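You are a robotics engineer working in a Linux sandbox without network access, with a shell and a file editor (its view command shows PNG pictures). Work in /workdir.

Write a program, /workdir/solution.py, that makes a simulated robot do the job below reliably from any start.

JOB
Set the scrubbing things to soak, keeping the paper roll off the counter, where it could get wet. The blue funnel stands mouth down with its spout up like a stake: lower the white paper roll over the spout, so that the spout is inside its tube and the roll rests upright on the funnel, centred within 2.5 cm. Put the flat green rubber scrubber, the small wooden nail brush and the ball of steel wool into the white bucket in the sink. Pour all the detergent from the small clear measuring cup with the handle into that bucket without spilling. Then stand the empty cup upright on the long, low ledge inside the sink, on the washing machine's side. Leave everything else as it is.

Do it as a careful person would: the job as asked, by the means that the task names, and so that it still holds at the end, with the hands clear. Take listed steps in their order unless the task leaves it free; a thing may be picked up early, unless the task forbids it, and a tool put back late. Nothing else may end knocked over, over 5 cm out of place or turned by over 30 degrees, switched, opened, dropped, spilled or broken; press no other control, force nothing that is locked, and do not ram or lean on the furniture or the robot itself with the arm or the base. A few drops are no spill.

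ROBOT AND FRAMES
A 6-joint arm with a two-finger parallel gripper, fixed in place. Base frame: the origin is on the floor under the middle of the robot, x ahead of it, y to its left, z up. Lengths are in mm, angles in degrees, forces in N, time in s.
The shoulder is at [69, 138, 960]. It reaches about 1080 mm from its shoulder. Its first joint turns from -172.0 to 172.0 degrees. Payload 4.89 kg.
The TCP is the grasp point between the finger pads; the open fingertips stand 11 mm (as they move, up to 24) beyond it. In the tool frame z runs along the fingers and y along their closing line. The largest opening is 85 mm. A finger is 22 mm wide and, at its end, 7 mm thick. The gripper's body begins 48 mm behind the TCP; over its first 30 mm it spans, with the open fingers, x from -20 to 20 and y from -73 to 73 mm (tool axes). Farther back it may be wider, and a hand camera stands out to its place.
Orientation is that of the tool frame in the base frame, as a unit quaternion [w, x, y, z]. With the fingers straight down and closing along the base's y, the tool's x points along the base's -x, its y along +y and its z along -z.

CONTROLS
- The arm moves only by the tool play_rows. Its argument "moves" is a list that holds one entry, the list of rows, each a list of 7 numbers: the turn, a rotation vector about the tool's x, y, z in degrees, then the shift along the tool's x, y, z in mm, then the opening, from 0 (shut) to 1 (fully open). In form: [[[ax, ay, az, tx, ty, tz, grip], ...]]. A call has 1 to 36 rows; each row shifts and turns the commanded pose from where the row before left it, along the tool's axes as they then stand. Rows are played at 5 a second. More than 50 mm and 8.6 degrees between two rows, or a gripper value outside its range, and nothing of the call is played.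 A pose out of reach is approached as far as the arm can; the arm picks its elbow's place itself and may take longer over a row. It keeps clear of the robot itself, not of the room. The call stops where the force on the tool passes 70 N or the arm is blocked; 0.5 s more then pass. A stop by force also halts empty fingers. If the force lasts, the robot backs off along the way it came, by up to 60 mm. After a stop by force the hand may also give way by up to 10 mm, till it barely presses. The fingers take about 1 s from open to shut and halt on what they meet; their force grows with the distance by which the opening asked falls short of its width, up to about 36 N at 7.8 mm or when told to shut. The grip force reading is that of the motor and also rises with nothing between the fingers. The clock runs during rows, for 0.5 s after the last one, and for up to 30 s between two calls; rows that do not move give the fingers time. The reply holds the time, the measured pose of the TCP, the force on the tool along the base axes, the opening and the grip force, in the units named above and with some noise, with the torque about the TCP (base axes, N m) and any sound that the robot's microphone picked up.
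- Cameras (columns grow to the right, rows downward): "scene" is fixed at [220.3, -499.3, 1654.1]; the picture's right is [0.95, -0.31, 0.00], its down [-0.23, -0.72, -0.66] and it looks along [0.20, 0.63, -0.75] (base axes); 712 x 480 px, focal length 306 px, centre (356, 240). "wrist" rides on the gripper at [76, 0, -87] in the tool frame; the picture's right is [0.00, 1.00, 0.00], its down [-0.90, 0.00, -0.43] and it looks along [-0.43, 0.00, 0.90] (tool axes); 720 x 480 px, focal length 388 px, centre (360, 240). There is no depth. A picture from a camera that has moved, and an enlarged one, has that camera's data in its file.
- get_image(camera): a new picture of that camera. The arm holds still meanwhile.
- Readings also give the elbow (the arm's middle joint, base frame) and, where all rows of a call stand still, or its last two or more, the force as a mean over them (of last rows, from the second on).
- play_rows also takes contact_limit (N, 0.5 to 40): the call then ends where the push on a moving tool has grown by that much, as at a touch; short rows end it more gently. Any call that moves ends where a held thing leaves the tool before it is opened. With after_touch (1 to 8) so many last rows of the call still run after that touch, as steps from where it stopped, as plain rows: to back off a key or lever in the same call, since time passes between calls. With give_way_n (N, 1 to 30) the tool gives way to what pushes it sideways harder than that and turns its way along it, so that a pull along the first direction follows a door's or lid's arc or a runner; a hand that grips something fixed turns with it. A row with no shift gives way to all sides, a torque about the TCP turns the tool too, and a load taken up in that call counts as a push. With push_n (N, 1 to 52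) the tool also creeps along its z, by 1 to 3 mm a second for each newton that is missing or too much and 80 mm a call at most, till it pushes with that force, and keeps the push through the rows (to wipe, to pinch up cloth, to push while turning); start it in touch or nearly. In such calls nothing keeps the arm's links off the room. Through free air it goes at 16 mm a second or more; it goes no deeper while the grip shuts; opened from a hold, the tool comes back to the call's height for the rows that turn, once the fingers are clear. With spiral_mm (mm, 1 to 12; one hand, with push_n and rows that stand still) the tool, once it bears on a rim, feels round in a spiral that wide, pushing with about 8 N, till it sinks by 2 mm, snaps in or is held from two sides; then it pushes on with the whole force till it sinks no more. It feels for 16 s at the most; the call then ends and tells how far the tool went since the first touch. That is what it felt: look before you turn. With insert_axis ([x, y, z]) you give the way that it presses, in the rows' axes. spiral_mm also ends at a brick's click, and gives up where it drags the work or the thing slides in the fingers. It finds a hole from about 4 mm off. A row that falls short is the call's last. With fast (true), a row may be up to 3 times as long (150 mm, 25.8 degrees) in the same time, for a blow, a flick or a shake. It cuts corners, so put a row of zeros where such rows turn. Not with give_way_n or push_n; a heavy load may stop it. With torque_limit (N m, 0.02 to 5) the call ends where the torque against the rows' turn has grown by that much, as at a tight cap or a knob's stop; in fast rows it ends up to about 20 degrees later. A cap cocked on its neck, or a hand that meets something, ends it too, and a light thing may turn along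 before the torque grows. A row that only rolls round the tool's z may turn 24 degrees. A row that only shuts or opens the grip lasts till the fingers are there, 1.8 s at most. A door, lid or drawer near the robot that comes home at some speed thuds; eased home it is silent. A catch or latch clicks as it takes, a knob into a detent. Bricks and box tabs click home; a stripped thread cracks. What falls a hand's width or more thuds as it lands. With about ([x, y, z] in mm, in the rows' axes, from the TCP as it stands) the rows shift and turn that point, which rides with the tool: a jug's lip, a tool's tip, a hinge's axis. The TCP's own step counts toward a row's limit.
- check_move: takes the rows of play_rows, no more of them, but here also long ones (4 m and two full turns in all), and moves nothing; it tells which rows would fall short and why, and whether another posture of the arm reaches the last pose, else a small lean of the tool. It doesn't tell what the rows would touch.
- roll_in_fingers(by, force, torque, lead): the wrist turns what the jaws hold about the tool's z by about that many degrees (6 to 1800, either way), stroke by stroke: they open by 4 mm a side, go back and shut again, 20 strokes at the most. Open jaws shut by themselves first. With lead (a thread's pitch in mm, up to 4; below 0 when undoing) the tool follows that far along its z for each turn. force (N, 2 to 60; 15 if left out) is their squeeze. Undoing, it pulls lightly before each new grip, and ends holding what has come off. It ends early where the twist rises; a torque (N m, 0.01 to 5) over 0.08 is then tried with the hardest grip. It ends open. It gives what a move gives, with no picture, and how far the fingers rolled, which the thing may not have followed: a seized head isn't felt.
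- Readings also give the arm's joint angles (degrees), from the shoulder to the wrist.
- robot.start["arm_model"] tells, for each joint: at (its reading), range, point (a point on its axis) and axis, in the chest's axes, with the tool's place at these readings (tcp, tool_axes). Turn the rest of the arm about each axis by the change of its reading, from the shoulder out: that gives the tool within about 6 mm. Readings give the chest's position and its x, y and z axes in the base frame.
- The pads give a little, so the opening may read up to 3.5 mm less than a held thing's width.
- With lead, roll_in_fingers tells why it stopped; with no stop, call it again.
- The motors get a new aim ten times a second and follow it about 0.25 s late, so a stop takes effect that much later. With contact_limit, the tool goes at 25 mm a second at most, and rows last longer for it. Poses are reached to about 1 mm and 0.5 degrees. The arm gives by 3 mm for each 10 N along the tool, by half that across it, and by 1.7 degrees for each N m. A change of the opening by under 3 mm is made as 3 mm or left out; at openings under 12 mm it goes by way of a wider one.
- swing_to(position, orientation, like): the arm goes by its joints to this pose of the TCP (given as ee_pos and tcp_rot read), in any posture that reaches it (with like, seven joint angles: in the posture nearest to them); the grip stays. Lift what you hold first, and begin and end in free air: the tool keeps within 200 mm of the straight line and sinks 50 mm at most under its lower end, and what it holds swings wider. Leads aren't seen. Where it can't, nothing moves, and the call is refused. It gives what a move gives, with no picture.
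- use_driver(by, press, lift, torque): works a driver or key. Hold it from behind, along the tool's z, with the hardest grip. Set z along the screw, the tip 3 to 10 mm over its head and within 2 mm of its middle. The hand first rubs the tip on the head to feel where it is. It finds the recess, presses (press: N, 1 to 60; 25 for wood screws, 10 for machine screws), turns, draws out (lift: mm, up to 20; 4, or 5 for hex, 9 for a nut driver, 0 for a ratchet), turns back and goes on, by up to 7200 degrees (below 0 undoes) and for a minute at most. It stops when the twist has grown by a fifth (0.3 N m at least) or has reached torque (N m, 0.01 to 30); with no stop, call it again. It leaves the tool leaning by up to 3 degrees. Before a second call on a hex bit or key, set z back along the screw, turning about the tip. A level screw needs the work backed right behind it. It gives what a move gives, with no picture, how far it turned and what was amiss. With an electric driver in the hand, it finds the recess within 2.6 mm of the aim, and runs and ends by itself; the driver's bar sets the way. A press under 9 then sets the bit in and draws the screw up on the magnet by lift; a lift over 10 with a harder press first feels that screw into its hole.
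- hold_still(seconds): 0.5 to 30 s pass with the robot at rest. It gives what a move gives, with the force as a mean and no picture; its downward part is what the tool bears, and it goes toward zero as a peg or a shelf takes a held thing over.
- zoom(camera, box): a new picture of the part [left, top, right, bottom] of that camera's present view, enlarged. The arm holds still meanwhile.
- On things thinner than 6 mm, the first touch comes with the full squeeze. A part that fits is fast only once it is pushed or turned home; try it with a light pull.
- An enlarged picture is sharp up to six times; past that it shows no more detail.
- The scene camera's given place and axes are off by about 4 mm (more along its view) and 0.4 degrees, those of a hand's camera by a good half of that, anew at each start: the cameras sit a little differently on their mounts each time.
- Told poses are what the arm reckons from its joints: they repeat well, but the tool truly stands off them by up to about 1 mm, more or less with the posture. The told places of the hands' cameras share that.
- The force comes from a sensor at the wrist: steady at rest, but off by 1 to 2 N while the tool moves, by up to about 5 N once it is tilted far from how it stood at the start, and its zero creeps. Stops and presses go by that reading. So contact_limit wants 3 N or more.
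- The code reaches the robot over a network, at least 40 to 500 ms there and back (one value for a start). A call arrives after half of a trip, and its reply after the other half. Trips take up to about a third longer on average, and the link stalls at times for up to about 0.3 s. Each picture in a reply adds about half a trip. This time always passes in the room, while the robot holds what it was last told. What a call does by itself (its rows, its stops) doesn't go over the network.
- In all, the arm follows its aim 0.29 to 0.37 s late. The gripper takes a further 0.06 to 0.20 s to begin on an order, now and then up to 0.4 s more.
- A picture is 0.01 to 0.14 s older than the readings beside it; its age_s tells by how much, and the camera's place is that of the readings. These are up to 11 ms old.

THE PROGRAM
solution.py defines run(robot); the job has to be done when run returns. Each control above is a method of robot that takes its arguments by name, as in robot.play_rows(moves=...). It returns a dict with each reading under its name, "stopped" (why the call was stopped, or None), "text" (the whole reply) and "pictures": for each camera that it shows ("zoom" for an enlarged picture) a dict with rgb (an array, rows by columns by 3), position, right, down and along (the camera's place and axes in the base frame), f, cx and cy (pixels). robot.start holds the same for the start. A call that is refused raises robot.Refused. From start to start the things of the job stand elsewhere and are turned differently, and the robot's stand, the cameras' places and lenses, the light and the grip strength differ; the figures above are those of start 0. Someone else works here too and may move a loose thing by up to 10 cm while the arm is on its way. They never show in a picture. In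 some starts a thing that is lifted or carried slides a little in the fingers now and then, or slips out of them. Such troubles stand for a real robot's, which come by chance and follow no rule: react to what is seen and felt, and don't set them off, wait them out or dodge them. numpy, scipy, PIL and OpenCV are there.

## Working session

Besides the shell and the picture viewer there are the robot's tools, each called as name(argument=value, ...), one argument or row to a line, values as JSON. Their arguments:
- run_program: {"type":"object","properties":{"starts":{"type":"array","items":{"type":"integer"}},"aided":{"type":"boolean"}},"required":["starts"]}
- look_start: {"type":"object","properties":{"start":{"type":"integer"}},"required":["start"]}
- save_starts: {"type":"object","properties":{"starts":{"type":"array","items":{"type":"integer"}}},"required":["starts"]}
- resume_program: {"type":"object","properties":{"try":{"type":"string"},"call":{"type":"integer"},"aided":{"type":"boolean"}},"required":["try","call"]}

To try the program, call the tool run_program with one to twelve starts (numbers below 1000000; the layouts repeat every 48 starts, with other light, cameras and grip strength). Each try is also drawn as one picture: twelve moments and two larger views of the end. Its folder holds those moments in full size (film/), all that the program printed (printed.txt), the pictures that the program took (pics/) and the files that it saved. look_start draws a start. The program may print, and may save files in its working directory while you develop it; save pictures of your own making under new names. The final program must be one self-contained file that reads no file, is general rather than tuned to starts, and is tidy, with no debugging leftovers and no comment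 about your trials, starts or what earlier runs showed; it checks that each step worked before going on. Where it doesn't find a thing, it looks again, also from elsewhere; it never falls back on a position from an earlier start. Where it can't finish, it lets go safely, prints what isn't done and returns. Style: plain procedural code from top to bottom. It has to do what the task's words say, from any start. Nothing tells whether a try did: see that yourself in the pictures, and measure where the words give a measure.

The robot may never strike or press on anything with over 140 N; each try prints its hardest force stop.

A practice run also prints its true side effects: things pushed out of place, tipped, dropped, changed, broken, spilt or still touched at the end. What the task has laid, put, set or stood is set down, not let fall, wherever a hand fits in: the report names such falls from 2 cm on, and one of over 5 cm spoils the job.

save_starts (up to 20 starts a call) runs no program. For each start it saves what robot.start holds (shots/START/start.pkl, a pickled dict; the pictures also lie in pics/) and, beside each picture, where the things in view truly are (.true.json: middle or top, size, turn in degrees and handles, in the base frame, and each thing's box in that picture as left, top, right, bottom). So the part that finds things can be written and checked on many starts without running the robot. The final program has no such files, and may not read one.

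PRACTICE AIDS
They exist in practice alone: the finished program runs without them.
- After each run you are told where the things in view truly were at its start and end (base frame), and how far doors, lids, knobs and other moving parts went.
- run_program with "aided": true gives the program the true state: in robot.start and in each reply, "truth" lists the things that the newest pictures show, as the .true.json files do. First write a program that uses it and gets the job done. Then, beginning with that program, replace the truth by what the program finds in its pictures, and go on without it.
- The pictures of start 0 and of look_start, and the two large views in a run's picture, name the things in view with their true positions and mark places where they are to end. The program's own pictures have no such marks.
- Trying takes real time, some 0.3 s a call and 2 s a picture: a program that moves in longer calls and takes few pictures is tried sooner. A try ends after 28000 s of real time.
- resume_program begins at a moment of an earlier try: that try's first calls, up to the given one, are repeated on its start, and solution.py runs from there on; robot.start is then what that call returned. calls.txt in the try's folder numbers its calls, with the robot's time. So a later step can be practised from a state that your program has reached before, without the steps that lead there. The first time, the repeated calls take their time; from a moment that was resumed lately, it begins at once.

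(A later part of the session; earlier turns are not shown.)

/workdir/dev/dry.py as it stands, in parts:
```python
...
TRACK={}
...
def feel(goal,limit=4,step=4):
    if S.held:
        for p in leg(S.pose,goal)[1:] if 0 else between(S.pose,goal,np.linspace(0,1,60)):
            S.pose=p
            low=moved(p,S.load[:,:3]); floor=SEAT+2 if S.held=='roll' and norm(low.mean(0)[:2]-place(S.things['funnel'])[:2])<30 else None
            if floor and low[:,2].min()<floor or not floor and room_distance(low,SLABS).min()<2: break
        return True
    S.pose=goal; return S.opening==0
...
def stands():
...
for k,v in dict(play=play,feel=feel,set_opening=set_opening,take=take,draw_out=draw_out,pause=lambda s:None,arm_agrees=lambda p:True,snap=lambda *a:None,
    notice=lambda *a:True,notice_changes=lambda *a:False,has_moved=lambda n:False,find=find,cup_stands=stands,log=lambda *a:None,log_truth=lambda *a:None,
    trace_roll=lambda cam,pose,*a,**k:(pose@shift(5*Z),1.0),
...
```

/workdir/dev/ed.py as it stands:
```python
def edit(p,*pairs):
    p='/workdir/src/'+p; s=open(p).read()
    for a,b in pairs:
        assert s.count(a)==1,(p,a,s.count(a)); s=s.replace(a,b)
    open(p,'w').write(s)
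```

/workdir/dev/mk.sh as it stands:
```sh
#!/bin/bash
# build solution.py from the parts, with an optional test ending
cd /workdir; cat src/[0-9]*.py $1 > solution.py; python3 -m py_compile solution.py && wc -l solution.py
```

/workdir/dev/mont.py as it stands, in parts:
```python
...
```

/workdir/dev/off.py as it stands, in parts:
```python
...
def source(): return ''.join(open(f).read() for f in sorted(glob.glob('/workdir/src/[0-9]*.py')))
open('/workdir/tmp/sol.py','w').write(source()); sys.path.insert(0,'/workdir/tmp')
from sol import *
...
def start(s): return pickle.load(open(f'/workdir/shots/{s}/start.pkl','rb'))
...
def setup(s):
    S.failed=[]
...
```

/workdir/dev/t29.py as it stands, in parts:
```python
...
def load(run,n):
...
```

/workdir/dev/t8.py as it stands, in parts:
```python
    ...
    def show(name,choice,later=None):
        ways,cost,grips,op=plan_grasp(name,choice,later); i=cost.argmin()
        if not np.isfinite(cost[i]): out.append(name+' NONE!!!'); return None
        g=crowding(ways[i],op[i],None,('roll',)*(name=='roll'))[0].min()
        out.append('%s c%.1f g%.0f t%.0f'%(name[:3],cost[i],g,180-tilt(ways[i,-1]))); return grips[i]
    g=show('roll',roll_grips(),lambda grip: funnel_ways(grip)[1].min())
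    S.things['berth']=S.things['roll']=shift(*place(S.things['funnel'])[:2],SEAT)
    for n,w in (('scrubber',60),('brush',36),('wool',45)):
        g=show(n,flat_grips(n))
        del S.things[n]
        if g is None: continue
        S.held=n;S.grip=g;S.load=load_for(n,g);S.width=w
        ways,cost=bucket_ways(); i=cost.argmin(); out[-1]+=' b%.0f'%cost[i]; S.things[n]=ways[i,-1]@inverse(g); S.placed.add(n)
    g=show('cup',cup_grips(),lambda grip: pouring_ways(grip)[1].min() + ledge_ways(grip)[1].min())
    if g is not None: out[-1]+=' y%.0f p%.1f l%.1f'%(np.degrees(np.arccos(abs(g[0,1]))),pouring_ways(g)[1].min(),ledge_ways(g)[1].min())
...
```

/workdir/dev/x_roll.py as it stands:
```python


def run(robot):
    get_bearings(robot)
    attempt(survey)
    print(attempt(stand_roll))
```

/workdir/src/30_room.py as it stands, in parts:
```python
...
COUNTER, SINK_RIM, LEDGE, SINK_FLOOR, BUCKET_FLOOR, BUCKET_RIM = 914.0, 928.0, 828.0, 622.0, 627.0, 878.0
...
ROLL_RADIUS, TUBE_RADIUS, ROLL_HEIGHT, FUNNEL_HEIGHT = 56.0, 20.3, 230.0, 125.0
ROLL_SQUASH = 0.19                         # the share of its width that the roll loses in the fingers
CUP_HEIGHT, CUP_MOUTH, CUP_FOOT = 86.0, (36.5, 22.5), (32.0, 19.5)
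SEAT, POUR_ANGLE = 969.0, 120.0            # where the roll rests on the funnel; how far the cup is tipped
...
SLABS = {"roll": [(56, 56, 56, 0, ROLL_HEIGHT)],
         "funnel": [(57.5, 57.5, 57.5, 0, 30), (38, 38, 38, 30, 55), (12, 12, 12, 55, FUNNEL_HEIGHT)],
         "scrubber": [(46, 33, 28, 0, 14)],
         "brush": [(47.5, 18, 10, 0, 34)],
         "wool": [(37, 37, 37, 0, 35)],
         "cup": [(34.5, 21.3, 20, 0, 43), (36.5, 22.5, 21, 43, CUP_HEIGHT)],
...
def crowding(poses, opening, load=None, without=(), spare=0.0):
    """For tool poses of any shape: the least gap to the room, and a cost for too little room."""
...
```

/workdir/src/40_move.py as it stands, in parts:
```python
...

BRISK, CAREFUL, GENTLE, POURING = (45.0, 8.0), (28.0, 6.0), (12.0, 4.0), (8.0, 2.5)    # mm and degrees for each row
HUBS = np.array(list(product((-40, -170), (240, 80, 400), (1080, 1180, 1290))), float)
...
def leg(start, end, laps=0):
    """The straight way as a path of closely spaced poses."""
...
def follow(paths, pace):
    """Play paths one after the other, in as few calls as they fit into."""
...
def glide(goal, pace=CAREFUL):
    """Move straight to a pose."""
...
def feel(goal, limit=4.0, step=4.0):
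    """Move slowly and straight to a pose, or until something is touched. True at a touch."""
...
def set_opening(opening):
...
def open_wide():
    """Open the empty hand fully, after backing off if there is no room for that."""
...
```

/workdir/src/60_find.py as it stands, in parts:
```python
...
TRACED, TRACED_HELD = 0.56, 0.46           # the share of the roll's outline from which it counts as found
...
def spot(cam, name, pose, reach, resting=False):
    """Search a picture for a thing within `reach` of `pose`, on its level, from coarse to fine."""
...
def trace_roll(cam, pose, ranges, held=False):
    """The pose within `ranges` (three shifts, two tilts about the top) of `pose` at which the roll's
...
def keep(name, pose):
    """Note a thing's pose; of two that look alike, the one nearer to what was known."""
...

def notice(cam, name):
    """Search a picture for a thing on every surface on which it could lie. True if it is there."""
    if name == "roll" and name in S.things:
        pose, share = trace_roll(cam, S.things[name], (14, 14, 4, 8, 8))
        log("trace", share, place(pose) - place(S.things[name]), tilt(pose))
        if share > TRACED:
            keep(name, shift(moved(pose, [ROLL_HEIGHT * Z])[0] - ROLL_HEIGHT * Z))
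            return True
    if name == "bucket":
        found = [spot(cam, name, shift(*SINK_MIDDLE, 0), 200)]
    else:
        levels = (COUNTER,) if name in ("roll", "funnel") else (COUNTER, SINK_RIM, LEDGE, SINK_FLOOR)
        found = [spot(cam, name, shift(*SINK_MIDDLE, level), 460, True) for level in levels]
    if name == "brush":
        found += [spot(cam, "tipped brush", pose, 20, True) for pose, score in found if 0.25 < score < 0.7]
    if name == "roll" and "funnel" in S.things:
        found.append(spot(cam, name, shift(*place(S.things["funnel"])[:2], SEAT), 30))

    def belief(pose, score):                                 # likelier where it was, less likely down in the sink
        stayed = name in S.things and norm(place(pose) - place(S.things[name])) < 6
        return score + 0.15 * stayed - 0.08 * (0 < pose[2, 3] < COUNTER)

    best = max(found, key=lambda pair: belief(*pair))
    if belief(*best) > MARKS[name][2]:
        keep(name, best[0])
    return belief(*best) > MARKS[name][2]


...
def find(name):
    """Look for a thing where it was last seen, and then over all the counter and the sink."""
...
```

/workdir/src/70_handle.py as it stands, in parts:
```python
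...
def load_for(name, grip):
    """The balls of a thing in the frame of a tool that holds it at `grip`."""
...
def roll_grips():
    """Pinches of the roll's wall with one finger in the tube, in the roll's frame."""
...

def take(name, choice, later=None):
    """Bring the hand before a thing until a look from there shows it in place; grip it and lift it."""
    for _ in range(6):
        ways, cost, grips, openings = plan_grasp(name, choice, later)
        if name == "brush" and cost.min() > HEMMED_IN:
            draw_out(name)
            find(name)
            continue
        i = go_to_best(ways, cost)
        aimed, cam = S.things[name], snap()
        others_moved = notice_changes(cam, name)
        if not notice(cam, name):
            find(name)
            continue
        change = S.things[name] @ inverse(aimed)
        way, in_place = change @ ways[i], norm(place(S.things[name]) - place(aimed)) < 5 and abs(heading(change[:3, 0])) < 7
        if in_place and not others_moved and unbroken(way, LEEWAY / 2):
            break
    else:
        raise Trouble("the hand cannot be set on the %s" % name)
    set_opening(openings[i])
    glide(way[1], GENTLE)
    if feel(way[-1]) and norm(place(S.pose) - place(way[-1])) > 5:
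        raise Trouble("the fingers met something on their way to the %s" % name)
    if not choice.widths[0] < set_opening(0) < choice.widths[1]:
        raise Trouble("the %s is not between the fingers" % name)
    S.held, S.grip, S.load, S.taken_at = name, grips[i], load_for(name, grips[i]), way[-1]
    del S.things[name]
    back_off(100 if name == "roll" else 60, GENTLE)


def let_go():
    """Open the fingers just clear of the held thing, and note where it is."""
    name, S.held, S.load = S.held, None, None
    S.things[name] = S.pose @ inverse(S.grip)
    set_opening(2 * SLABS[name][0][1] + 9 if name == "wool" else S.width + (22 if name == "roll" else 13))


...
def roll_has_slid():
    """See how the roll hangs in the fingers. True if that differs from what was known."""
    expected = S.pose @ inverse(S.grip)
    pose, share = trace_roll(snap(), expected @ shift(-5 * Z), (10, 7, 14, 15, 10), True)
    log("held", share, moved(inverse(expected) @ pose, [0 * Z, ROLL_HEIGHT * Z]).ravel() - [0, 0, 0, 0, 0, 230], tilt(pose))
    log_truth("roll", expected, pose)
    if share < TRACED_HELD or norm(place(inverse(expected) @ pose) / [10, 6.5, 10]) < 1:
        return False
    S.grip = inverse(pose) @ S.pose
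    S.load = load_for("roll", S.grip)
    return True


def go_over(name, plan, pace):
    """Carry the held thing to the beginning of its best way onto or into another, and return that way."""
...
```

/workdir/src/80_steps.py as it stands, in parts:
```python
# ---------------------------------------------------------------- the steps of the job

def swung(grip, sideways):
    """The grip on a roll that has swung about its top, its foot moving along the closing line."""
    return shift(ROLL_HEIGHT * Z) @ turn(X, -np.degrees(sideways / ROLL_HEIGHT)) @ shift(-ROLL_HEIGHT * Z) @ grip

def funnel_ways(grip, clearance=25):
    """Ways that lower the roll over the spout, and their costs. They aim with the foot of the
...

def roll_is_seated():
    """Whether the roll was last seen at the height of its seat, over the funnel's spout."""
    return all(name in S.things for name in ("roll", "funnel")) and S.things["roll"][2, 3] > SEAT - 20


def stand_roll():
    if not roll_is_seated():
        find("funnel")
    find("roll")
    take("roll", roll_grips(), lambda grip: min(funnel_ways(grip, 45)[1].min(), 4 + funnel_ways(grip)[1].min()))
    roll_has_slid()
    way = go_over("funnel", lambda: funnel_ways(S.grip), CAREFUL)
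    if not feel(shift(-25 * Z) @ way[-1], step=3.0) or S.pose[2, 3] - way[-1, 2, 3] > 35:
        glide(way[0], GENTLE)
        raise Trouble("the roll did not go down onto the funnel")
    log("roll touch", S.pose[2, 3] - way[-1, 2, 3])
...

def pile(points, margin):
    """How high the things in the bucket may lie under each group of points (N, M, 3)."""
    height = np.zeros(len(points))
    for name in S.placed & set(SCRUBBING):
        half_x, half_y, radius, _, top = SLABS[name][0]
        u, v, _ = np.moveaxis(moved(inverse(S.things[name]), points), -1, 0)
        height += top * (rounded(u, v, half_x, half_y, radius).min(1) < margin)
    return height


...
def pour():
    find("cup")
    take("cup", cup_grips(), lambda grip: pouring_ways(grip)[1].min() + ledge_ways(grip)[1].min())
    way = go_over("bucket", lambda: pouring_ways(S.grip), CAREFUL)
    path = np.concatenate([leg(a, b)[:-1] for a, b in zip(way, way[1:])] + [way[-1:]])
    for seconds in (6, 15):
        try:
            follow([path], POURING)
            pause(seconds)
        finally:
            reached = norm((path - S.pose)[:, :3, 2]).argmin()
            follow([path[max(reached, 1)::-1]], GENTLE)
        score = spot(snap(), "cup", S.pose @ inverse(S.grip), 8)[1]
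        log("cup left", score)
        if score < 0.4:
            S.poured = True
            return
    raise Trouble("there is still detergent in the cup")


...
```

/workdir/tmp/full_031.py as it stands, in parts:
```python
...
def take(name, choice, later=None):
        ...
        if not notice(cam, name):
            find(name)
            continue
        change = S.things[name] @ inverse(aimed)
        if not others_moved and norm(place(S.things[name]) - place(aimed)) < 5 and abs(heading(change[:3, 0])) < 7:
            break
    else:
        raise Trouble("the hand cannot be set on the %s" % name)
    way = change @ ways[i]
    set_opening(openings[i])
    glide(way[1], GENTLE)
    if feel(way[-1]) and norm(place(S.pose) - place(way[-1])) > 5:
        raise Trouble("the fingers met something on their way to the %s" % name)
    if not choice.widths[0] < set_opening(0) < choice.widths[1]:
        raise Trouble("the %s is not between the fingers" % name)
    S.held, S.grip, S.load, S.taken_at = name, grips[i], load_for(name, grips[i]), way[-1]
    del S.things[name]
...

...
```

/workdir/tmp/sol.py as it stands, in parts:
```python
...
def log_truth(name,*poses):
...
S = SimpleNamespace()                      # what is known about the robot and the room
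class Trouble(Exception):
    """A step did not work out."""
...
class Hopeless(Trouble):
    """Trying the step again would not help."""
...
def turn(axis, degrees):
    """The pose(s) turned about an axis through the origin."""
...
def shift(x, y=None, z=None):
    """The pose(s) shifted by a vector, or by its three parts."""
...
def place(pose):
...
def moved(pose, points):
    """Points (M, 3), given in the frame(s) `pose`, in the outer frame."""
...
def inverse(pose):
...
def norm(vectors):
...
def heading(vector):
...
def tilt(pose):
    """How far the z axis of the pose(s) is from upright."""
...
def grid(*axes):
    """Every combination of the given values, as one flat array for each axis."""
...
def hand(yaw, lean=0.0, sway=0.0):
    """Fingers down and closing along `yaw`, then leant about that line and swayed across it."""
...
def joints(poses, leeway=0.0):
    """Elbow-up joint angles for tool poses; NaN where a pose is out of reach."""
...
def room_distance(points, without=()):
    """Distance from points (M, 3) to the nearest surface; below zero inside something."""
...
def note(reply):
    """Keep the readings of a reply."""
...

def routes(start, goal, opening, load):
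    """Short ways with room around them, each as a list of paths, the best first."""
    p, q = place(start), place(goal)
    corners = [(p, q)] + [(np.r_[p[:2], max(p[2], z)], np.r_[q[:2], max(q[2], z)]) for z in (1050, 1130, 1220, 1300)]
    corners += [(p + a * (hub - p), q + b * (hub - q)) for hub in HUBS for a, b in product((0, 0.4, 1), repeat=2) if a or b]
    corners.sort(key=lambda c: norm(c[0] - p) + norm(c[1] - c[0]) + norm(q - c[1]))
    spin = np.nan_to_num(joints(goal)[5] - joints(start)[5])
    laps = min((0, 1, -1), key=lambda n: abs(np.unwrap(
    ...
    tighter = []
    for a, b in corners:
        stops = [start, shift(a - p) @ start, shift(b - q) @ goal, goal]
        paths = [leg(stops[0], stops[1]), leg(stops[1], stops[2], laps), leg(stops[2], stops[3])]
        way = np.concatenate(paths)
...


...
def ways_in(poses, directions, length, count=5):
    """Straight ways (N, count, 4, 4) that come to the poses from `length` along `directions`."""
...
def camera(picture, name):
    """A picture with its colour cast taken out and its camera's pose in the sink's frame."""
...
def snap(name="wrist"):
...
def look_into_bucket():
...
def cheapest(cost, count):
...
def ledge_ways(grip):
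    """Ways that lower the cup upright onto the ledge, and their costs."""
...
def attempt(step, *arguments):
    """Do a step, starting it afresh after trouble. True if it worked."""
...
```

```bash
cd /workdir/dev && python3 - <<'E'
from ed import edit
edit('60_find.py',
('''def notice(cam, name):
    """Search a picture for a thing on every surface on which it could lie. True if it is there."""
    if name == "roll" and name in S.things:
        pose, share = trace_roll(cam, S.things[name], (14, 14, 4, 8, 8))
        log("trace", share, place(pose) - place(S.things[name]), tilt(pose))
        if share > TRACED:
            keep(name, shift(moved(pose, [ROLL_HEIGHT * Z])[0] - ROLL_HEIGHT * Z))
            return True
''','''def roll_is_seated():
    """Whether the roll was last known to be on the funnel."""
    return all(name in S.things for name in ("roll", "funnel")) and S.things["roll"][2, 3] > SEAT - 20


def notice(cam, name):
    """Search a picture for a thing on every surface on which it could lie. True if it is there."""
    seated = name == "roll" and roll_is_seated()
    if name == "roll" and name in S.things:
        pose, share = trace_roll(cam, S.things[name], (14, 14, 4, 8, 8))
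        log("trace", share, place(pose) - place(S.things[name]), tilt(pose))
        if share > TRACED:
            keep(name, pose if seated else shift(moved(pose, [ROLL_HEIGHT * Z])[0] - ROLL_HEIGHT * Z))
            return True
'''),
('''    if name == "roll" and "funnel" in S.things:
        found.append(spot(cam, name, shift(*place(S.things["funnel"])[:2], SEAT), 30))
''','''    if seated:                                               # there it can only lean about its foot
        foot = shift(*place(S.things["funnel"])[:2], SEAT)
        pose, score = spot(cam, name, foot, 60)
        found.append((foot @ turn(np.cross(Z, place(pose - foot)), np.degrees(1 / ROLL_HEIGHT)), score))
'''))
edit('70_handle.py',
('''def take(name, choice, later=None):
    """Bring the hand before a thing until a look from there shows it in place; grip it and lift it."""
''','''def reach_for(name, choice, later=None):
    """Bring the hand before a thing until a look from there shows it in place, and put the
    open fingers round it. Returns the grip."""
'''),
('''        way, in_place = change @ ways[i], norm(place(S.things[name]) - place(aimed)) < 5 and abs(heading(change[:3, 0])) < 7
''','''        way = change @ ways[i]
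        in_place = norm(place(way[-1] - ways[i, -1])) < 5 and abs(heading(change[:3, 0])) < 7
'''),
('''    if not choice.widths[0] < set_opening(0) < choice.widths[1]:
        raise Trouble("the %s is not between the fingers" % name)
    S.held, S.grip, S.load, S.taken_at = name, grips[i], load_for(name, grips[i]), way[-1]
    del S.things[name]
''','''    return grips[i]


def take(name, choice, later=None):
    """Grip a thing and lift it."""
    grip = reach_for(name, choice, later)
    if not choice.widths[0] < set_opening(0) < choice.widths[1]:
        raise Trouble("the %s is not between the fingers" % name)
    S.held, S.grip, S.load, S.taken_at = name, grip, load_for(name, grip), S.things.pop(name) @ grip
'''),
('''    set_opening(2 * SLABS[name][0][1] + 9 if name == "wool" else S.width + (22 if name == "roll" else 13))
''','''    if name == "roll":                                       # the fingers steady it while it springs back
        set_opening(ROLL_WALL)
    set_opening(2 * SLABS[name][0][1] + 9 if name == "wool" else S.width + (10 if name == "roll" else 13))
'''),
("/ [10, 6.5, 10]) < 1","/ [12, 12, 7]) < 1"))
edit('30_room.py',("ROLL_SQUASH = 0.19 ","ROLL_WALL = 45.0                           # the opening at which the fingers just clear its wall\nROLL_SQUASH = 0.19 "))
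s=open('/workdir/src/80_steps.py').read()
a=s.index('def roll_is_seated'); b=s.index('def pile')
s=s[:a]+'''def funnel_cost(grip):
    """What it costs to put the roll on the funnel with this grip; less with reach to spare."""
    return min(funnel_ways(grip, 45)[1].min(), 4 + funnel_ways(grip)[1].min())


def lower_roll(way):
    """Lower the roll over the spout and press it home; where it meets the tip, try a little aside."""
    closing = way[0, :3, 1] * [1, 1, 0]
    offsets = np.stack(grid((0, 15, -15, 30, -30), (0, 11, -11, 22, -22)), 1)
    for across, along in offsets[np.argsort(norm(offsets))[:15]]:
        above, *_, seat = aside = shift(along * closing + across * np.cross(Z, closing)) @ way
        if crowding(aside[:1], 60.0, S.load, ("funnel",))[0][0] < 0 and (across or along):
            continue
        glide(above, GENTLE)
        if not feel(shift(40 * Z) @ seat, step=3.0):
            if feel(shift(-25 * Z) @ seat, limit=10.0, step=2.0):
                log("roll touch", S.pose[2, 3] - way[-1, 2, 3], across, along)
                return
            glide(above, GENTLE)
            break
        log("miss", S.pose[2, 3] - way[-1, 2, 3])
        glide(above, GENTLE)
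    raise Trouble("the roll did not go down onto the funnel")


def check_roll():
    """Draw the fingers out of the roll and see how it stands."""
    glide(S.pose @ shift(0, 0, -70), GENTLE)
    open_wide()
    if not notice(snap(), "roll"):
        find("roll")
    log("roll off", place(S.things["roll"]) - place(S.things["funnel"]), tilt(S.things["roll"]))
    log_truth("roll", S.things["roll"])
    if not roll_is_seated():
        raise Trouble("the roll is not on the funnel")


def straighten_roll():
    """Take the roll's wall loosely between the fingers and guide its top to over its foot."""
    grip = reach_for("roll", roll_grips(), funnel_cost)
    set_opening(ROLL_WALL)
    S.things["roll"] = shift(place(S.things["roll"])) @ turn(Z, heading(S.things["roll"][:3, 0]))
    follow([leg(S.pose, S.things["roll"] @ grip)], SLOW)
    set_opening(ROLL_WALL + 10)


def stand_roll():
    if not roll_is_seated():
        find("funnel")
    find("roll")
    if not roll_is_seated():
        take("roll", roll_grips(), funnel_cost)
        roll_has_slid()
        lower_roll(go_over("funnel", lambda: funnel_ways(S.grip), CAREFUL))
        let_go()
        S.things["funnel"] = shift(*place(S.things["roll"])[:2], COUNTER)
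        S.things["roll"] = shift(*place(S.things["roll"])[:2], SEAT)
        check_roll()
    for _ in range(3):
        if tilt(S.things["roll"]) > UPRIGHT:
            straighten_roll()
            check_roll()
    S.things["berth"] = S.things["roll"]
    S.placed |= {"roll", "funnel"}
    if tilt(S.things["roll"]) > 2 * UPRIGHT:
        raise Hopeless("the roll leans on the funnel")


'''+s[b:]
s=s.replace("# ---------------------------------------------------------------- the steps of the job\n","# ---------------------------------------------------------------- the steps of the job\n\nUPRIGHT = 3.5                              # how far the roll may lean\n\n",1).replace("lean\n\n\n\ndef","lean\n\n\ndef")
s=s.replace("follow([path], POURING)","follow([path], SLOW)")
s=s.replace("    follow([leg(S.pose, S.things[\"roll\"] @ grip)], SLOW)","    glide(S.things[\"roll\"] @ grip, SLOW)")
open('/workdir/src/80_steps.py','w').write(s)
edit('40_move.py',("GENTLE, POURING =","GENTLE, SLOW ="))
E
sed -n 1,30p ../src/80_steps.py; cat ../tmp/dry0.txt | tail -7
```

```text
# ---------------------------------------------------------------- the steps of the job

UPRIGHT = 3.5                              # how far the roll may lean


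def swung(grip, sideways):
    """The grip on a roll that has swung about its top, its foot moving along the closing line."""
    return shift(ROLL_HEIGHT * Z) @ turn(X, -np.degrees(sideways / ROLL_HEIGHT)) @ shift(-ROLL_HEIGHT * Z) @ grip


def funnel_ways(grip, clearance=25):
    """Ways that lower the roll over the spout, and their costs. They aim with the foot of the
    squashed tube, and put its top where it springs back to upright."""
    aim = swung(grip, -ROLL_SQUASH * inverse(grip)[1, 3] * grip[1, 1])
    poses = shift(*place(S.things["funnel"])[:2], SEAT) @ turn(Z, np.arange(0, 360, 10)) @ aim
    ways = ways_in(poses, Z, COUNTER + FUNNEL_HEIGHT + clearance - SEAT)
    return ways, rate(ways, 60.0, None, ("funnel", "roll"), least=2)


def funnel_cost(grip):
    """What it costs to put the roll on the funnel with this grip; less with reach to spare."""
    return min(funnel_ways(grip, 45)[1].min(), 4 + funnel_ways(grip)[1].min())


def lower_roll(way):
    """Lower the roll over the spout and press it home; where it meets the tip, try a little aside."""
    closing = way[0, :3, 1] * [1, 1, 0]
    offsets = np.stack(grid((0, 15, -15, 30, -30), (0, 11, -11, 22, -22)), 1)
    for across, along in offsets[np.argsort(norm(offsets))[:15]]:
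        above, *_, seat = aside = shift(along * closing + across * np.cross(Z, closing)) @ way
0 29 rows 665 cpu 12 
0 30 rows 890 cpu 14 drawn
0 31 rows 778 cpu 14 
0 32 rows 754 cpu 14 
0 33 rows 676 cpu 13 
0 34 rows 643 cpu 14 
0 35 rows 665 cpu 12 
```

```bash
cd /workdir/dev && python3 - <<'E'
from ed import edit
edit('70_handle.py',("load_for(name, grip), S.things.pop(name) @ grip\n","load_for(name, grip), S.pose\n    del S.things[name]\n"))
edit('80_steps.py',('''        S.things["funnel"] = shift(*place(S.things["roll"])[:2], COUNTER)
        S.things["roll"] = shift(*place(S.things["roll"])[:2], SEAT)
''','''        S.things["roll"] = shift(*moved(S.things["roll"], [ROLL_HEIGHT * Z])[0, :2], SEAT)
'''),
('''    grip = reach_for("roll", roll_grips(), funnel_cost)
    set_opening(ROLL_WALL)
    S.things["roll"] = shift(place(S.things["roll"])) @ turn(Z, heading(S.things["roll"][:3, 0]))
    glide(S.things["roll"] @ grip, SLOW)
''','''    reach_for("roll", roll_grips(), funnel_cost)
    set_opening(ROLL_WALL)
    leaning = S.things["roll"]
    S.things["roll"] = shift(place(leaning)) @ turn(Z, heading(leaning[:3, 0]))
    glide(S.things["roll"] @ inverse(leaning) @ S.pose, SLOW)
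'''),("may lean\n\n\n","may lean\n\n\n"))
E
./mk.sh dev/x_roll.py; grep -n "^def rate" -A3 ../src/70_handle.py | head -3
```

```text
1509 solution.py
21:def rate(ways, opening, load=None, without=(), bias=0.0, least=0.0, enough=40):
22-    """The cost of each way; infinite where it is blocked, or where enough better ones are known."""
23-    bias, cost = bias + np.zeros(len(ways)), np.full(len(ways), np.inf)
```

run_program(
  starts=[30,21,5,9],
  aided=true,
)

```text
start 30: the program ran to its end; ended at 123 s after 59 calls; force stops 0; side effects: none; picture: runs/044_start30/film.png
truly, at the start (base frame, mm): kitchen roll middle [-1.0, -579.0, 1029.0], turned 149.0 degrees; funnel middle [283.0, -871.0, 976.0], turned -126.0 degrees; silicone scrubber middle [798.0, -453.0, 935.0], turned -135.0 degrees; bucket middle [499.0, -424.0, 751.0], turned -129.0 degrees; nail brush middle [582.0, -19.0, 931.0], turned -36.0 degrees; steel scourer middle [718.0, -173.0, 931.0], turned 150.0 degrees; measuring cup middle [883.0, -341.0, 957.0], turned 9.0 degrees; sink ledge top [242.0, -607.0, 828.0], turned -135.0 degrees; swivel spout middle [603.0, -549.0, 1019.0], turned to 35.5 degrees (shut -35.0, open 60.0); bucket handle middle [413.0, -530.0, 886.0], turned to -0.0 degrees (shut 0.0, open 164.0)
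truly, at the end (base frame, mm): kitchen roll middle [284.0, -866.0, 1086.0], turned -78.0 degrees; funnel middle [281.0, -873.0, 976.0], turned -126.0 degrees; silicone scrubber middle [798.0, -453.0, 935.0], turned -135.0 degrees; bucket middle [499.0, -424.0, 751.0], turned -129.0 degrees; nail brush middle [582.0, -19.0, 931.0], turned -36.0 degrees; steel scourer middle [718.0, -173.0, 931.0], turned 150.0 degrees; measuring cup middle [883.0, -341.0, 957.0], turned 9.0 degrees; castile soap pump middle [451.0, -746.0, 980.0], slid to -0.0 (shut 0.0, open 9.0); soil level dial middle [-16.0, -838.0, 1024.0], turned to 76.0 degrees (shut 0.0, open 114.0); hand soap bottle middle [376.0, -721.0, 894.0], turned -131.0 degrees; castile soap bottle middle [453.0, -750.0, 897.0], turned -135.0 degrees
truly, parts that move: swivel spout turns from -35 (shut) to 60 (open) degrees: 35.5 at the start, 35.5 to 35.5 on the way, 35.5 at the end; bucket handle turns from 0 (shut) to 164 (open) degrees: -0 at the start, -0 to -0 on the way, -0 at the end; hand soap pump slides from 0 (shut) to 9 (open) mm: -0 at the start, -0 to -0 on the way, -0 at the end; castile soap pump slides from 0 (shut) to 9 (open) mm: -0 at the start, -0 to -0 on the way, -0 at the end; cold tap handle turns from 0 (shut) to 80 (open) degrees: 0 at the start, 0 to 0 on the way, 0 at the end; hot tap handle turns from 0 (shut) to 80 (open) degrees: 0 at the start, 0 to 0 on the way, 0 at the end; outlet test button slides from 0 (shut) to 2 (open) mm: -0 at the start, -0 to -0 on the way, -0 at the end; soil level dial turns from 0 (shut) to 114 (open) degrees: 76 at the start, 76 to 76 on the way, 76 at the end
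  . trace 0.76 [-12  12   2] 4.0
  . trace 0.78 [ 1 -1 -2] 0.17
  . held 0.51 [-10 -12  -3  -5   2  -3] 4.0
  .    true tilt 2 errs [2 2 2] [-6 -3 -1] lean 45
  . held 0.49 [ 5 -1 -6  3  3 -6] 0.71
  .    true tilt 1 errs [-5 -2  5] [-1 -1 -1] lean 47
  . miss 73.0
  . miss 73.0
  . roll touch 10.0 0.0 -11.0
  . trace 0.76 [8 5 3] 5.0
  . roll off [-1  0 58] 5.0
  .    true tilt 5 errs [0 2 0] lean 46
  . trace 0.76 [ 1 -2  0] 5.0
  . trace 0.77 [1 2 0] 1.0
  . roll off [ 0 -1 57] 1.0
  .    true tilt 1 errs [1 1 0] lean 45
True

start 21: the program ran to its end; ended at 122 s after 57 calls; force stops 0; side effects: none; picture: runs/044_start21/film.png
truly, at the start (base frame, mm): kitchen roll middle [613.0, 89.0, 1029.0], turned 128.0 degrees; funnel middle [893.0, 379.0, 976.0], turned 104.0 degrees; silicone scrubber middle [417.0, 834.0, 935.0], turned -45.0 degrees; bucket middle [405.0, 518.0, 751.0], turned -39.0 degrees; nail brush middle [68.0, 599.0, 931.0], turned 98.0 degrees; steel scourer middle [193.0, 761.0, 931.0], turned -34.0 degrees; measuring cup middle [317.0, 919.0, 957.0], turned 13.0 degrees; sink ledge top [571.0, 277.0, 828.0], turned -45.0 degrees
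truly, at the end (base frame, mm): kitchen roll middle [893.0, 372.0, 1085.0], turned 132.0 degrees; funnel middle [893.0, 379.0, 976.0], turned 104.0 degrees; silicone scrubber middle [417.0, 834.0, 935.0], turned -45.0 degrees; bucket middle [405.0, 518.0, 751.0], turned -39.0 degrees; nail brush middle [68.0, 599.0, 931.0], turned 98.0 degrees; steel scourer middle [193.0, 761.0, 931.0], turned -34.0 degrees; measuring cup middle [317.0, 919.0, 957.0], turned 13.0 degrees; sink ledge top [571.0, 277.0, 828.0], turned -45.0 degrees; hand soap pump middle [699.0, 396.0, 976.0], slid to -0.0 (shut 0.0, open 9.0); castile soap pump middle [727.0, 469.0, 980.0], slid to -0.0 (shut 0.0, open 9.0); castile soap bottle middle [732.0, 472.0, 897.0], turned -45.0 degrees; hand soap bottle middle [702.0, 394.0, 894.0], turned -41.0 degrees; soil level dial middle [802.0, 19.0, 1024.0], turned to 76.0 degrees (shut 0.0, open 114.0)
truly, parts that move: hand soap pump slides from 0 (shut) to 9 (open) mm: -0 at the start, -0 to -0 on the way, -0 at the end; castile soap pump slides from 0 (shut) to 9 (open) mm: -0 at the start, -0 to -0 on the way, -0 at the end; swivel spout turns from -35 (shut) to 60 (open) degrees: 35.5 at the start, 35.5 to 35.5 on the way, 35.5 at the end; cold tap handle turns from 0 (shut) to 80 (open) degrees: 0 at the start, 0 to 0 on the way, 0 at the end; hot tap handle turns from 0 (shut) to 80 (open) degrees: 0 at the start, 0 to 0 on the way, 0 at the end; bucket handle turns from 0 (shut) to 164 (open) degrees: -0 at the start, -0 to -0 on the way, -0 at the end; soil level dial turns from 0 (shut) to 114 (open) degrees: 76 at the start, 76 to 76 on the way, 76 at the end; wash temperature dial turns from 0 (shut) to 114 (open) degrees: 76 at the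 start, 76 to 76 on the way, 76 at the end
  . trace 0.84 [-7 12  1] 3.0
  . trace 0.76 [ 2 -1  0] 0.49
  . held 0.52 [-3 16 -3 -3 -3 -3] 4.0
  .    true tilt 2 errs [ 1 -4  3] [-2  3  0] lean 45
  . held 0.49 [0 0 0 0 0 0] 0.51
  .    true tilt 3 errs [-1  2  0] [-1  2  0] lean 45
  . miss 68.0
  . roll touch 6.0 0.0 11.0
  . trace 0.75 [  1 -13   3] 4.0
  . roll off [ 0 -1 58] 4.0
  .    true tilt 5 errs [ 2 -1  1] lean 45
  . trace 0.75 [-2  0  0] 4.0
  . trace 0.77 [0 0 0] 1.0
  . roll off [-2 -1 57] 1.0
  .    true tilt 2 errs [-1  0  1] lean 45
True

start 5: the program ran to its end; ended at 90 s after 45 calls; force stops 0; side effects: none; picture: runs/044_start5/film.png
truly, at the start (base frame, mm): kitchen roll middle [611.0, 8.0, 1029.0], turned 12.0 degrees; funnel middle [726.0, 125.0, 976.0], turned -41.0 degrees; silicone scrubber middle [453.0, 798.0, 935.0], turned -45.0 degrees; bucket middle [422.0, 501.0, 751.0], turned -39.0 degrees; nail brush middle [95.0, 540.0, 931.0], turned -177.0 degrees; steel scourer middle [199.0, 726.0, 931.0], turned -143.0 degrees; measuring cup middle [338.0, 853.0, 957.0], turned -15.0 degrees; sink ledge top [607.0, 242.0, 828.0], turned -45.0 degrees; night light middle [165.0, 774.0, 1216.0], turned 45.0 degrees
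truly, at the end (base frame, mm): kitchen roll middle [719.0, 134.0, 1085.0], turned 18.0 degrees; funnel middle [729.0, 122.0, 976.0], turned -41.0 degrees; silicone scrubber middle [453.0, 798.0, 935.0], turned -45.0 degrees; bucket middle [422.0, 501.0, 751.0], turned -39.0 degrees; nail brush middle [95.0, 540.0, 931.0], turned -177.0 degrees; steel scourer middle [199.0, 726.0, 931.0], turned -143.0 degrees; measuring cup middle [338.0, 853.0, 957.0], turned -15.0 degrees; sink ledge top [607.0, 242.0, 828.0], turned -45.0 degrees; soil level dial middle [838.0, -16.0, 1024.0], turned to 76.0 degrees (shut 0.0, open 114.0); hand soap pump middle [717.0, 379.0, 976.0], slid to -0.0 (shut 0.0, open 9.0); castile soap pump middle [744.0, 452.0, 980.0], slid to -0.0 (shut 0.0, open 9.0); wash temperature dial middle [914.0, -93.0, 1024.0], turned to 76.0 degrees (shut 0.0, open 114.0)
truly, parts that move: hand soap pump slides from 0 (shut) to 9 (open) mm: -0 at the start, -0 to -0 on the way, -0 at the end; castile soap pump slides from 0 (shut) to 9 (open) mm: -0 at the start, -0 to -0 on the way, -0 at the end; swivel spout turns from -35 (shut) to 60 (open) degrees: 35.5 at the start, 35.5 to 35.5 on the way, 35.5 at the end; cold tap handle turns from 0 (shut) to 80 (open) degrees: 0 at the start, 0 to 0 on the way, 0 at the end; bucket handle turns from 0 (shut) to 164 (open) degrees: -0 at the start, -0 to -0 on the way, -0 at the end; hot tap handle turns from 0 (shut) to 80 (open) degrees: 0 at the start, 0 to 0 on the way, 0 at the end; soil level dial turns from 0 (shut) to 114 (open) degrees: 76 at the start, 76 to 76 on the way, 76 at the end; wash temperature dial turns from 0 (shut) to 114 (open) degrees: 76 at the start, 76 to 76 on the way, 76 at the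 end
  . trace 0.72 [ -6 -12   2] 4.0
  . trace 0.64 [ 0 -5 -1] 0.77
  . held 0.49 [ 0 -4  0  0 -1  0] 0.36
  .    true tilt 0 errs [0 1 1] [ 1 -1  1] lean 0
  . held 0.53 [ 1  0 -8  1 -2 -8] 2.0
  .    true tilt 2 errs [1 1 8] [2 0 0] lean 2
  . held 0.55 [0 0 1 0 0 1] 2.0
  .    true tilt 2 errs [1 0 0] [1 0 0] lean 2
  . roll touch 8.0 0.0 0.0
  . trace 0.76 [-3 -5  2] 3.0
  . roll off [-3 -5 57] 3.0
  .    true tilt 3 errs [ 0 -1  1] lean 2
True

start 9: the program ran to its end; ended at 100 s after 39 calls; force stops 0; side effects: none; picture: runs/044_start9/film.png
truly, at the start (base frame, mm): kitchen roll middle [47.0, -682.0, 1029.0], turned -50.0 degrees; funnel middle [189.0, -865.0, 976.0], turned -44.0 degrees; silicone scrubber middle [834.0, -559.0, 935.0], turned -135.0 degrees; bucket middle [504.0, -532.0, 751.0], turned -129.0 degrees; nail brush middle [590.0, -121.0, 931.0], turned 46.0 degrees; steel scourer middle [642.0, -191.0, 931.0], turned -58.0 degrees; measuring cup middle [853.0, -442.0, 957.0], turned -88.0 degrees; sink ledge top [277.0, -713.0, 828.0], turned -135.0 degrees
truly, at the end (base frame, mm): kitchen roll middle [178.0, -856.0, 1085.0], turned 73.0 degrees; funnel middle [186.0, -869.0, 976.0], turned -44.0 degrees; silicone scrubber middle [834.0, -559.0, 935.0], turned -135.0 degrees; bucket middle [504.0, -532.0, 751.0], turned -129.0 degrees; nail brush middle [590.0, -121.0, 931.0], turned 46.0 degrees; steel scourer middle [642.0, -191.0, 931.0], turned -58.0 degrees; measuring cup middle [853.0, -442.0, 957.0], turned -88.0 degrees; sink ledge top [277.0, -713.0, 828.0], turned -135.0 degrees; hand soap pump middle [381.0, -826.0, 976.0], slid to -0.0 (shut 0.0, open 9.0); castile soap pump middle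 [455.0, -855.0, 980.0], slid to -0.0 (shut 0.0, open 9.0); hand soap bottle middle [380.0, -829.0, 894.0], turned -131.0 degrees
truly, parts that move: hand soap pump slides from 0 (shut) to 9 (open) mm: -0 at the start, -0 to -0 on the way, -0 at the end; swivel spout turns from -35 (shut) to 60 (open) degrees: 35.5 at the start, 35.5 to 35.5 on the way, 35.5 at the end; cold tap handle turns from 0 (shut) to 80 (open) degrees: 0 at the start, 0 to 0 on the way, 0 at the end; bucket handle turns from 0 (shut) to 164 (open) degrees: -0 at the start, -0 to -0 on the way, -0 at the end; hot tap handle turns from 0 (shut) to 80 (open) degrees: 0 at the start, 0 to 0 on the way, 0 at the end; castile soap pump slides from 0 (shut) to 9 (open) mm: -0 at the start, -0 to -0 on the way, -0 at the end; soil level dial turns from 0 (shut) to 114 (open) degrees: 76 at the start, 76 to 76 on the way, 76 at the end; wash temperature dial turns from 0 (shut) to 114 (open) degrees: 76 at the start, 76 to 76 on the way, 76 at the end
  . trace 0.79 [ -9 -12   0] 4.0
  . trace 0.78 [ 0 -3  0] 0.27
  . held 0.6 [ 2 -3 -1  2 -1 -1] 0.92
  .    true tilt 0 errs [ 1  1 -2] [ 2 -2 -2] lean 35
  . held 0.61 [ 2 -3 -1  2  2 -1] 3.0
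  .    true tilt 2 errs [ 0  1 -1] [ 1  0 -2] lean 35
  . roll touch 5.0 0.0 0.0
  . trace 0.77 [ 0 -5  0] 2.0
  . roll off [ 0 -4 55] 2.0
  .    true tilt 2 errs [-1  1 -1] lean 35
True
```

```bash
cd /workdir/dev && cat > t31.py <<'E'
import sys
sys.argv=['dry.py','0']
exec(open('dry.py').read())
s=int(os.environ['S'])
setup(s); st=start(s); S.robot=SimpleNamespace(Refused=Refused); S.opening=S.width=OPEN; S.held=S.load=None; S.placed=set(); S.poured=False
S.lens={'wrist':np.eye(4)}; note(st); S.mount=inverse(S.pose)@camera(st['pictures']['wrist'],'wrist').pose; TRACK['rows']=0
look_into_bucket()
for st in ((stand_roll,),(soak,'scrubber'),(soak,'brush'),(soak,'wool'),(pour,)): attempt(*st)
print('now',place(S.pose),joints(S.pose),'lean',180-tilt(S.pose),'gap',crowding(S.pose[None],S.width,S.load))
ways,cost=ledge_ways(S.grip)
for i in cheapest(cost,12): print(round(cost[i],1),place(ways[i,0]),joints(ways[i,0]),crowding(ways[i,:1],S.width,S.load))
print(place(S.arm),{k:place(v) for k,v in S.things.items()})
pickle.dump({k:v for k,v in vars(S).items() if k!='robot'},open('../tmp/S%d.pkl'%s,'wb'))
E
sed -i 's/notice=lambda \*a:True/notice=lambda *a:True/' dry.py
S=5 OMP_NUM_THREADS=1 python3 t31.py & S=19 OMP_NUM_THREADS=1 python3 t31.py > ../tmp/o19; wait; cat ../tmp/o19
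```

```text
trouble: the roll did not go down onto the funnel
trouble: the roll did not go down onto the funnel
trouble: the roll did not go down onto the funnel
trouble: the roll did not go down onto the funnel
now [ 52.3 353.7 896.1] [ 59.3  33.7  89.  111.  128.5 -71.6] lean 39.99999999999997 gap (array([14.1]), array([0.9]))
1.0 [  -2.6    6.5 1034.1] [  20.     7.6  116.2  158.3  111.7 -151.8] (array([36.8]), array([0.]))
1.1 [  -2.6   12.5 1034.1] [  20.7    7.5  116.4  158.1  112.  -151.2] (array([39.5]), array([0.]))
1.3 [  37.4    6.5 1034.1] [  22.    12.5  110.1  156.4  112.7 -150. ] (array([37.4]), array([0.]))
1.6 [  -1.3   13.  1034.1] [  24.2   10.3  110.8  147.3  121.4 -133.2] (array([37.6]), array([0.]))
1.7 [  37.4   12.5 1034.1] [  22.6   12.4  110.2  156.2  113.1 -149.5] (array([40.2]), array([0.]))
1.7 [ -42.6   12.5 1034.1] [  18.5    2.4  122.2  159.6  110.8 -153.1] (array([38.1]), array([0.]))
1.9 [  36.4   11.6 1034.1] [  18.2    9.9  114.5  163.   101.6 -165.8] (array([41.4]), array([0.]))
2.0 [  -3.6   17.6 1034.1] [  16.6    4.7  120.6  164.1  100.6 -167.2] (array([44.1]), array([0.]))
2.2 [  38.7   13.  1034.1] [  25.7   15.2  104.4  144.9  122.1 -131.6] (array([38.2]), array([0.]))
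2.2 [ -41.3   13.  1034.1] [  22.5    5.3  116.9  149.3  120.7 -135.1] (array([36.6]), array([0.]))
2.5 [  38.7    7.  1034.1] [  25.1   15.3  104.3  145.2  121.8 -132.3] (array([35.9]), array([0.]))
2.5 [   0.    13.1 1034.1] [  26.3   13.4  103.9  132.3  127.5 -113.8] (array([36.7]), array([0.]))
[-557.9  215.7  960. ] {'funnel': array([   0.7, -156.9,  914. ]), 'bucket': array([ 52.3, 314. ,   0. ]), 'roll': array([-162.6, -168.3,  913.3]), 'scrubber': array([ -1. , 358.6, 627. ]), 'brush': array([ 52.9, 385.7, 627. ]), 'wool': array([ 40.5, 272.5, 627. ])}
trouble: the roll did not go down onto the funnel
trouble: the roll did not go down onto the funnel
trouble: the roll did not go down onto the funnel
trouble: the roll did not go down onto the funnel
now [ 20.  338.6 882.1] [ 21.7  24.3 109.2 128.  129.7 -81.3] lean 39.99999999999997 gap (array([21.]), array([0.]))
0.6 [   1.3    7.  1020.1] [-14.7   8.6 107.8 116.1 130.  -89.6] (array([29.9]), array([0.]))
0.6 [  -0.     7.1 1020.1] [ -15.3    4.9  115.7  133.1  128.3 -109.7] (array([37.6]), array([0.]))
1.1 [  -1.3   13.  1020.1] [ -16.7    1.6  122.5  147.9  123.1 -128.9] (array([38.3]), array([0.]))
1.2 [   1.3   13.  1020.1] [-14.    8.5 107.7 115.4 130.  -88.7] (array([29.]), array([0.]))
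1.3 [  41.3    7.  1020.1] [-13.6  13.7 101.3 113.8 130.  -88.2] (array([28.4]), array([0.]))
1.3 [  38.7    7.  1020.1] [ -16.     6.9  116.6  146.8  123.4 -128.1] (array([36.7]), array([0.]))
1.3 [ -38.7    7.  1020.1] [-15.9   3.3 114.  118.1 130.  -91.2] (array([31.7]), array([0.]))
1.3 [  40.     7.1 1020.1] [ -14.1   10.   109.5  131.1  128.6 -108.2] (array([38.4]), array([0.]))
1.3 [ -40.     7.1 1020.1] [ -16.7   -0.4  121.6  134.8  128.  -111.4] (array([36.2]), array([0.]))
1.4 [   2.6    6.5 1020.1] [-15.3  12.8  99.4 100.2 128.4 -71.1] (array([15.1]), array([0.6]))
1.6 [  -2.6   12.5 1020.1] [ -20.6   -1.5  128.1  159.6  114.1 -147.8] (array([37.1]), array([0.]))
1.7 [  -1.3    7.  1020.1] [ -17.5    1.7  122.5  148.5  122.8 -129.7] (array([36.]), array([0.]))
[-490.  158.  960.] {'funnel': array([  52.7, -132.6,  914. ]), 'bucket': array([ 53., 311.,   0.]), 'roll': array([-185. , -128. ,  913.3]), 'scrubber': array([  0.9, 354.5, 627. ]), 'brush': array([ 59.9, 403.6, 627. ]), 'wool': array([ 29. , 269.3, 627. ])}
```

```bash
cd /workdir/dev && python3 - <<'E'
s=open('dry.py').read()
s=s.replace("room_distance(low,SLABS).min()<2: break\n        return True","room_distance(low,SLABS).min()<2: return True\n        return False")
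open('dry.py','w').write(s)
E
cat > t32.py <<'E'
from off import *
for s in (5,19):
    vars(S).update(pickle.load(open('../tmp/S%d.pkl'%s,'rb')))
    ways,cost=ledge_ways(S.grip); goal=ways[cheapest(cost,1)[0],0]
    up=ways_in(S.pose[None],Z,300,13)[0][::-1]
    print(s,crowding(up,S.width,S.load)[0], S.width, S.opening)
    print(joints(up)[[0,-1]], joints(goal))
    w=leg(up[8],goal); print(crowding(w,S.width,S.load)[0])
    t=time.time(); r=next(routes(S.pose,goal,S.width,S.load),None); print(r is not None,time.time()-t)
E
OMP_NUM_THREADS=1 python3 t32.py
```

```text
5 [14.1 14.4 14.7 15.1 15.6 16.1 16.7 17.3 17.9 18.6 19.3 20.1 21. ] 55.0 0.0
[[ 59.3  33.7  89.  111.  128.5 -71.6]
 [ 59.3  24.7  57.1  70.1 128.5 -71.6]] [  20.     7.6  116.2  158.3  111.7 -151.8]
[17.9 18.7 19.8 21.2 23.  25.1 27.5 30.2 33.2 36.3 39.7 43.3 47.1 51.  55.  59.2 63.4 67.7 72.1 76.5 77.2 75.3 73.9 73.9 75.3 78.3 72.5 62.4 52.9 44.2 36.8]
True 0.023940324783325195
19 [21.  21.  21.  21.1 21.3 21.5 21.8 22.1 22.5 22.9 23.4 24.  24.6] 68.0459231360939 0.0
[[ 21.7  24.3 109.2 128.  129.7 -81.3]
 [ 21.7   9.1  81.3  84.8 129.7 -81.3]] [-14.7   8.6 107.8 116.1 130.  -89.6]
[22.5 22.5 22.6 22.7 22.7 22.9 23.  23.1 23.3 23.5 23.7 24.  24.2 24.5 24.8 25.1 25.4 25.7 26.1 26.4 26.8 27.1 27.5 27.8 28.2 28.6 28.9 29.2 29.6 29.9]
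True 0.02375030517578125
```

```bash
cd /workdir/dev && (S=5 OMP_NUM_THREADS=1 python3 t31.py & S=19 OMP_NUM_THREADS=1 python3 t31.py > ../tmp/o19; wait; cat ../tmp/o19) | cut -c1-170| awk 'NR<7||NR>14&&NR<21' ; OMP_NUM_THREADS=1 python3 t32.py
```

```text
now [ 36.2 286.  895.1] [ 19.6  21.7 121.5 148.6  40.2  97.1] lean 49.99999999999997 gap (array([16.7]), array([0.]))
1.4 [ -40.     8.1 1033.1] [  27.6   11.3  113.1  144.1  137.  -116. ] (array([36.7]), array([0.]))
2.7 [ -40.    14.1 1033.1] [  28.2   11.1  113.1  143.3  137.2 -115.1] (array([39.3]), array([0.]))
2.7 [   1.6    7.9 1033.1] [ 29.6  19.4  96.7 116.7 140.  -90.7] (array([22.6]), array([0.]))
3.1 [  41.6    7.9 1033.1] [ 30.5  24.3  89.3 113.  140.  -89.2] (array([20.6]), array([0.]))
3.6 [  38.4    7.9 1033.1] [  27.9   17.8  108.   158.2  130.5 -134.3] (array([39.7]), array([0.]))
5 [16.7 35.4 56.8 46.9 44.9 51.4 56.3 66.3 66.4 73.3 85.7 84.7 82.2] 68.0459231360939 0.0
[[ 19.6  21.7 121.5 148.6  40.2  97.1]
 [ 19.6   0.3  96.1 101.8  40.2  97.1]] [  27.6   11.3  113.1  144.1  137.  -116. ]
[   66.4    65.4    65.7    67.3    70.1    74.1    72.8    70.4    68.5    66.8    65.5    64.5    63.7    63.2    63.     63.     63.5    64.2    65.4
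    66.9 -3000.  -3000.  -3000.     77.4    79.5    78.1    77.3    77.3    78.2    79.8    81.8    80.     73.2    66.7    60.4    54.4    48.1    41.9
    36.7]
False 2.6820428371429443
19 [21.  21.  21.  21.1 21.3 21.5 21.8 22.1 22.5 22.9 23.4 24.  24.6] 68.0459231360939 0.0
[[ 21.7  24.3 109.2 128.  129.7 -81.3]
 [ 21.7   9.1  81.3  84.8 129.7 -81.3]] [-14.7   8.6 107.8 116.1 130.  -89.6]
[22.5 22.5 22.6 22.7 22.7 22.9 23.  23.1 23.3 23.5 23.7 24.  24.2 24.5 24.8 25.1 25.4 25.7 26.1 26.4 26.8 27.1 27.5 27.8 28.2 28.6 28.9 29.2 29.6 29.9]
True 0.02688431739807129Traceback (most recent call last):
  File "/workdir/dev/t31.py", line 3, in <module>
    exec(open('dry.py').read())
    ~~~~^^^^^^^^^^^^^^^^^^^^^^^
  File "<string>", line 19, in <module>
AttributeError: module 'sol' has no attribute 'take'
```

```bash
cd /workdir/dev && python3 - <<'E'
from ed import edit
edit('40_move.py',
('''def routes(start, goal, opening, load):
    """Short ways with room around them, each as a list of paths, the best first."""
''','''def steeper(pose, degrees):
    """The pose with the fingers pointing nearer to straight down by that much at most."""
    axis = np.cross(Z, pose[:3, 2])
    return pose @ turn(pose[:3, :3].T @ axis / (norm(axis) + 1e-9), min(degrees, 180 - tilt(pose)))


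def routes(start, goal, opening, load):
    """Short ways with room around them, each as a list of paths, the best first. In the later
    ones the hand leans less for a while, so that the wrist can turn under the forearm."""
'''),
('''    corners.sort(key=lambda c: norm(c[0] - p) + norm(c[1] - c[0]) + norm(q - c[1]))
''','''    corners = [(a, b, degrees) for a, b in corners for degrees in (0, 20)]
    corners.sort(key=lambda c: norm(c[0] - p) + norm(c[1] - c[0]) + norm(q - c[1]) + 30 * c[2])
'''),
('''    for a, b in corners:
        stops = [start, shift(a - p) @ start, shift(b - q) @ goal, goal]
''','''    for a, b, degrees in corners:
        stops = [start, shift(a - p) @ steeper(start, degrees), shift(b - q) @ steeper(goal, degrees), goal]
'''))
s=open('off.py').read()
s=s.replace("open('/workdir/tmp/sol.py','w').write(source());","_t='/workdir/tmp/sol%d.tmp'%os.getpid(); open(_t,'w').write(source()); os.replace(_t,'/workdir/tmp/sol.py');")
open('off.py','w').write(s)
E
OMP_NUM_THREADS=1 python3 -c "
from off import *
print(180-tilt(steeper(hand(30,-50),20)),180-tilt(steeper(hand(30,10),20)),180-tilt(steeper(hand(30,0),20)))"
export OMP_NUM_THREADS=1; python3 dry.py 0 5 & python3 dry.py 0 19; wait
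```

```text
30.000000026108125 0.0 0.0
0 5 rows 674 cpu 14 
0 19 rows 737 cpu 15 
```

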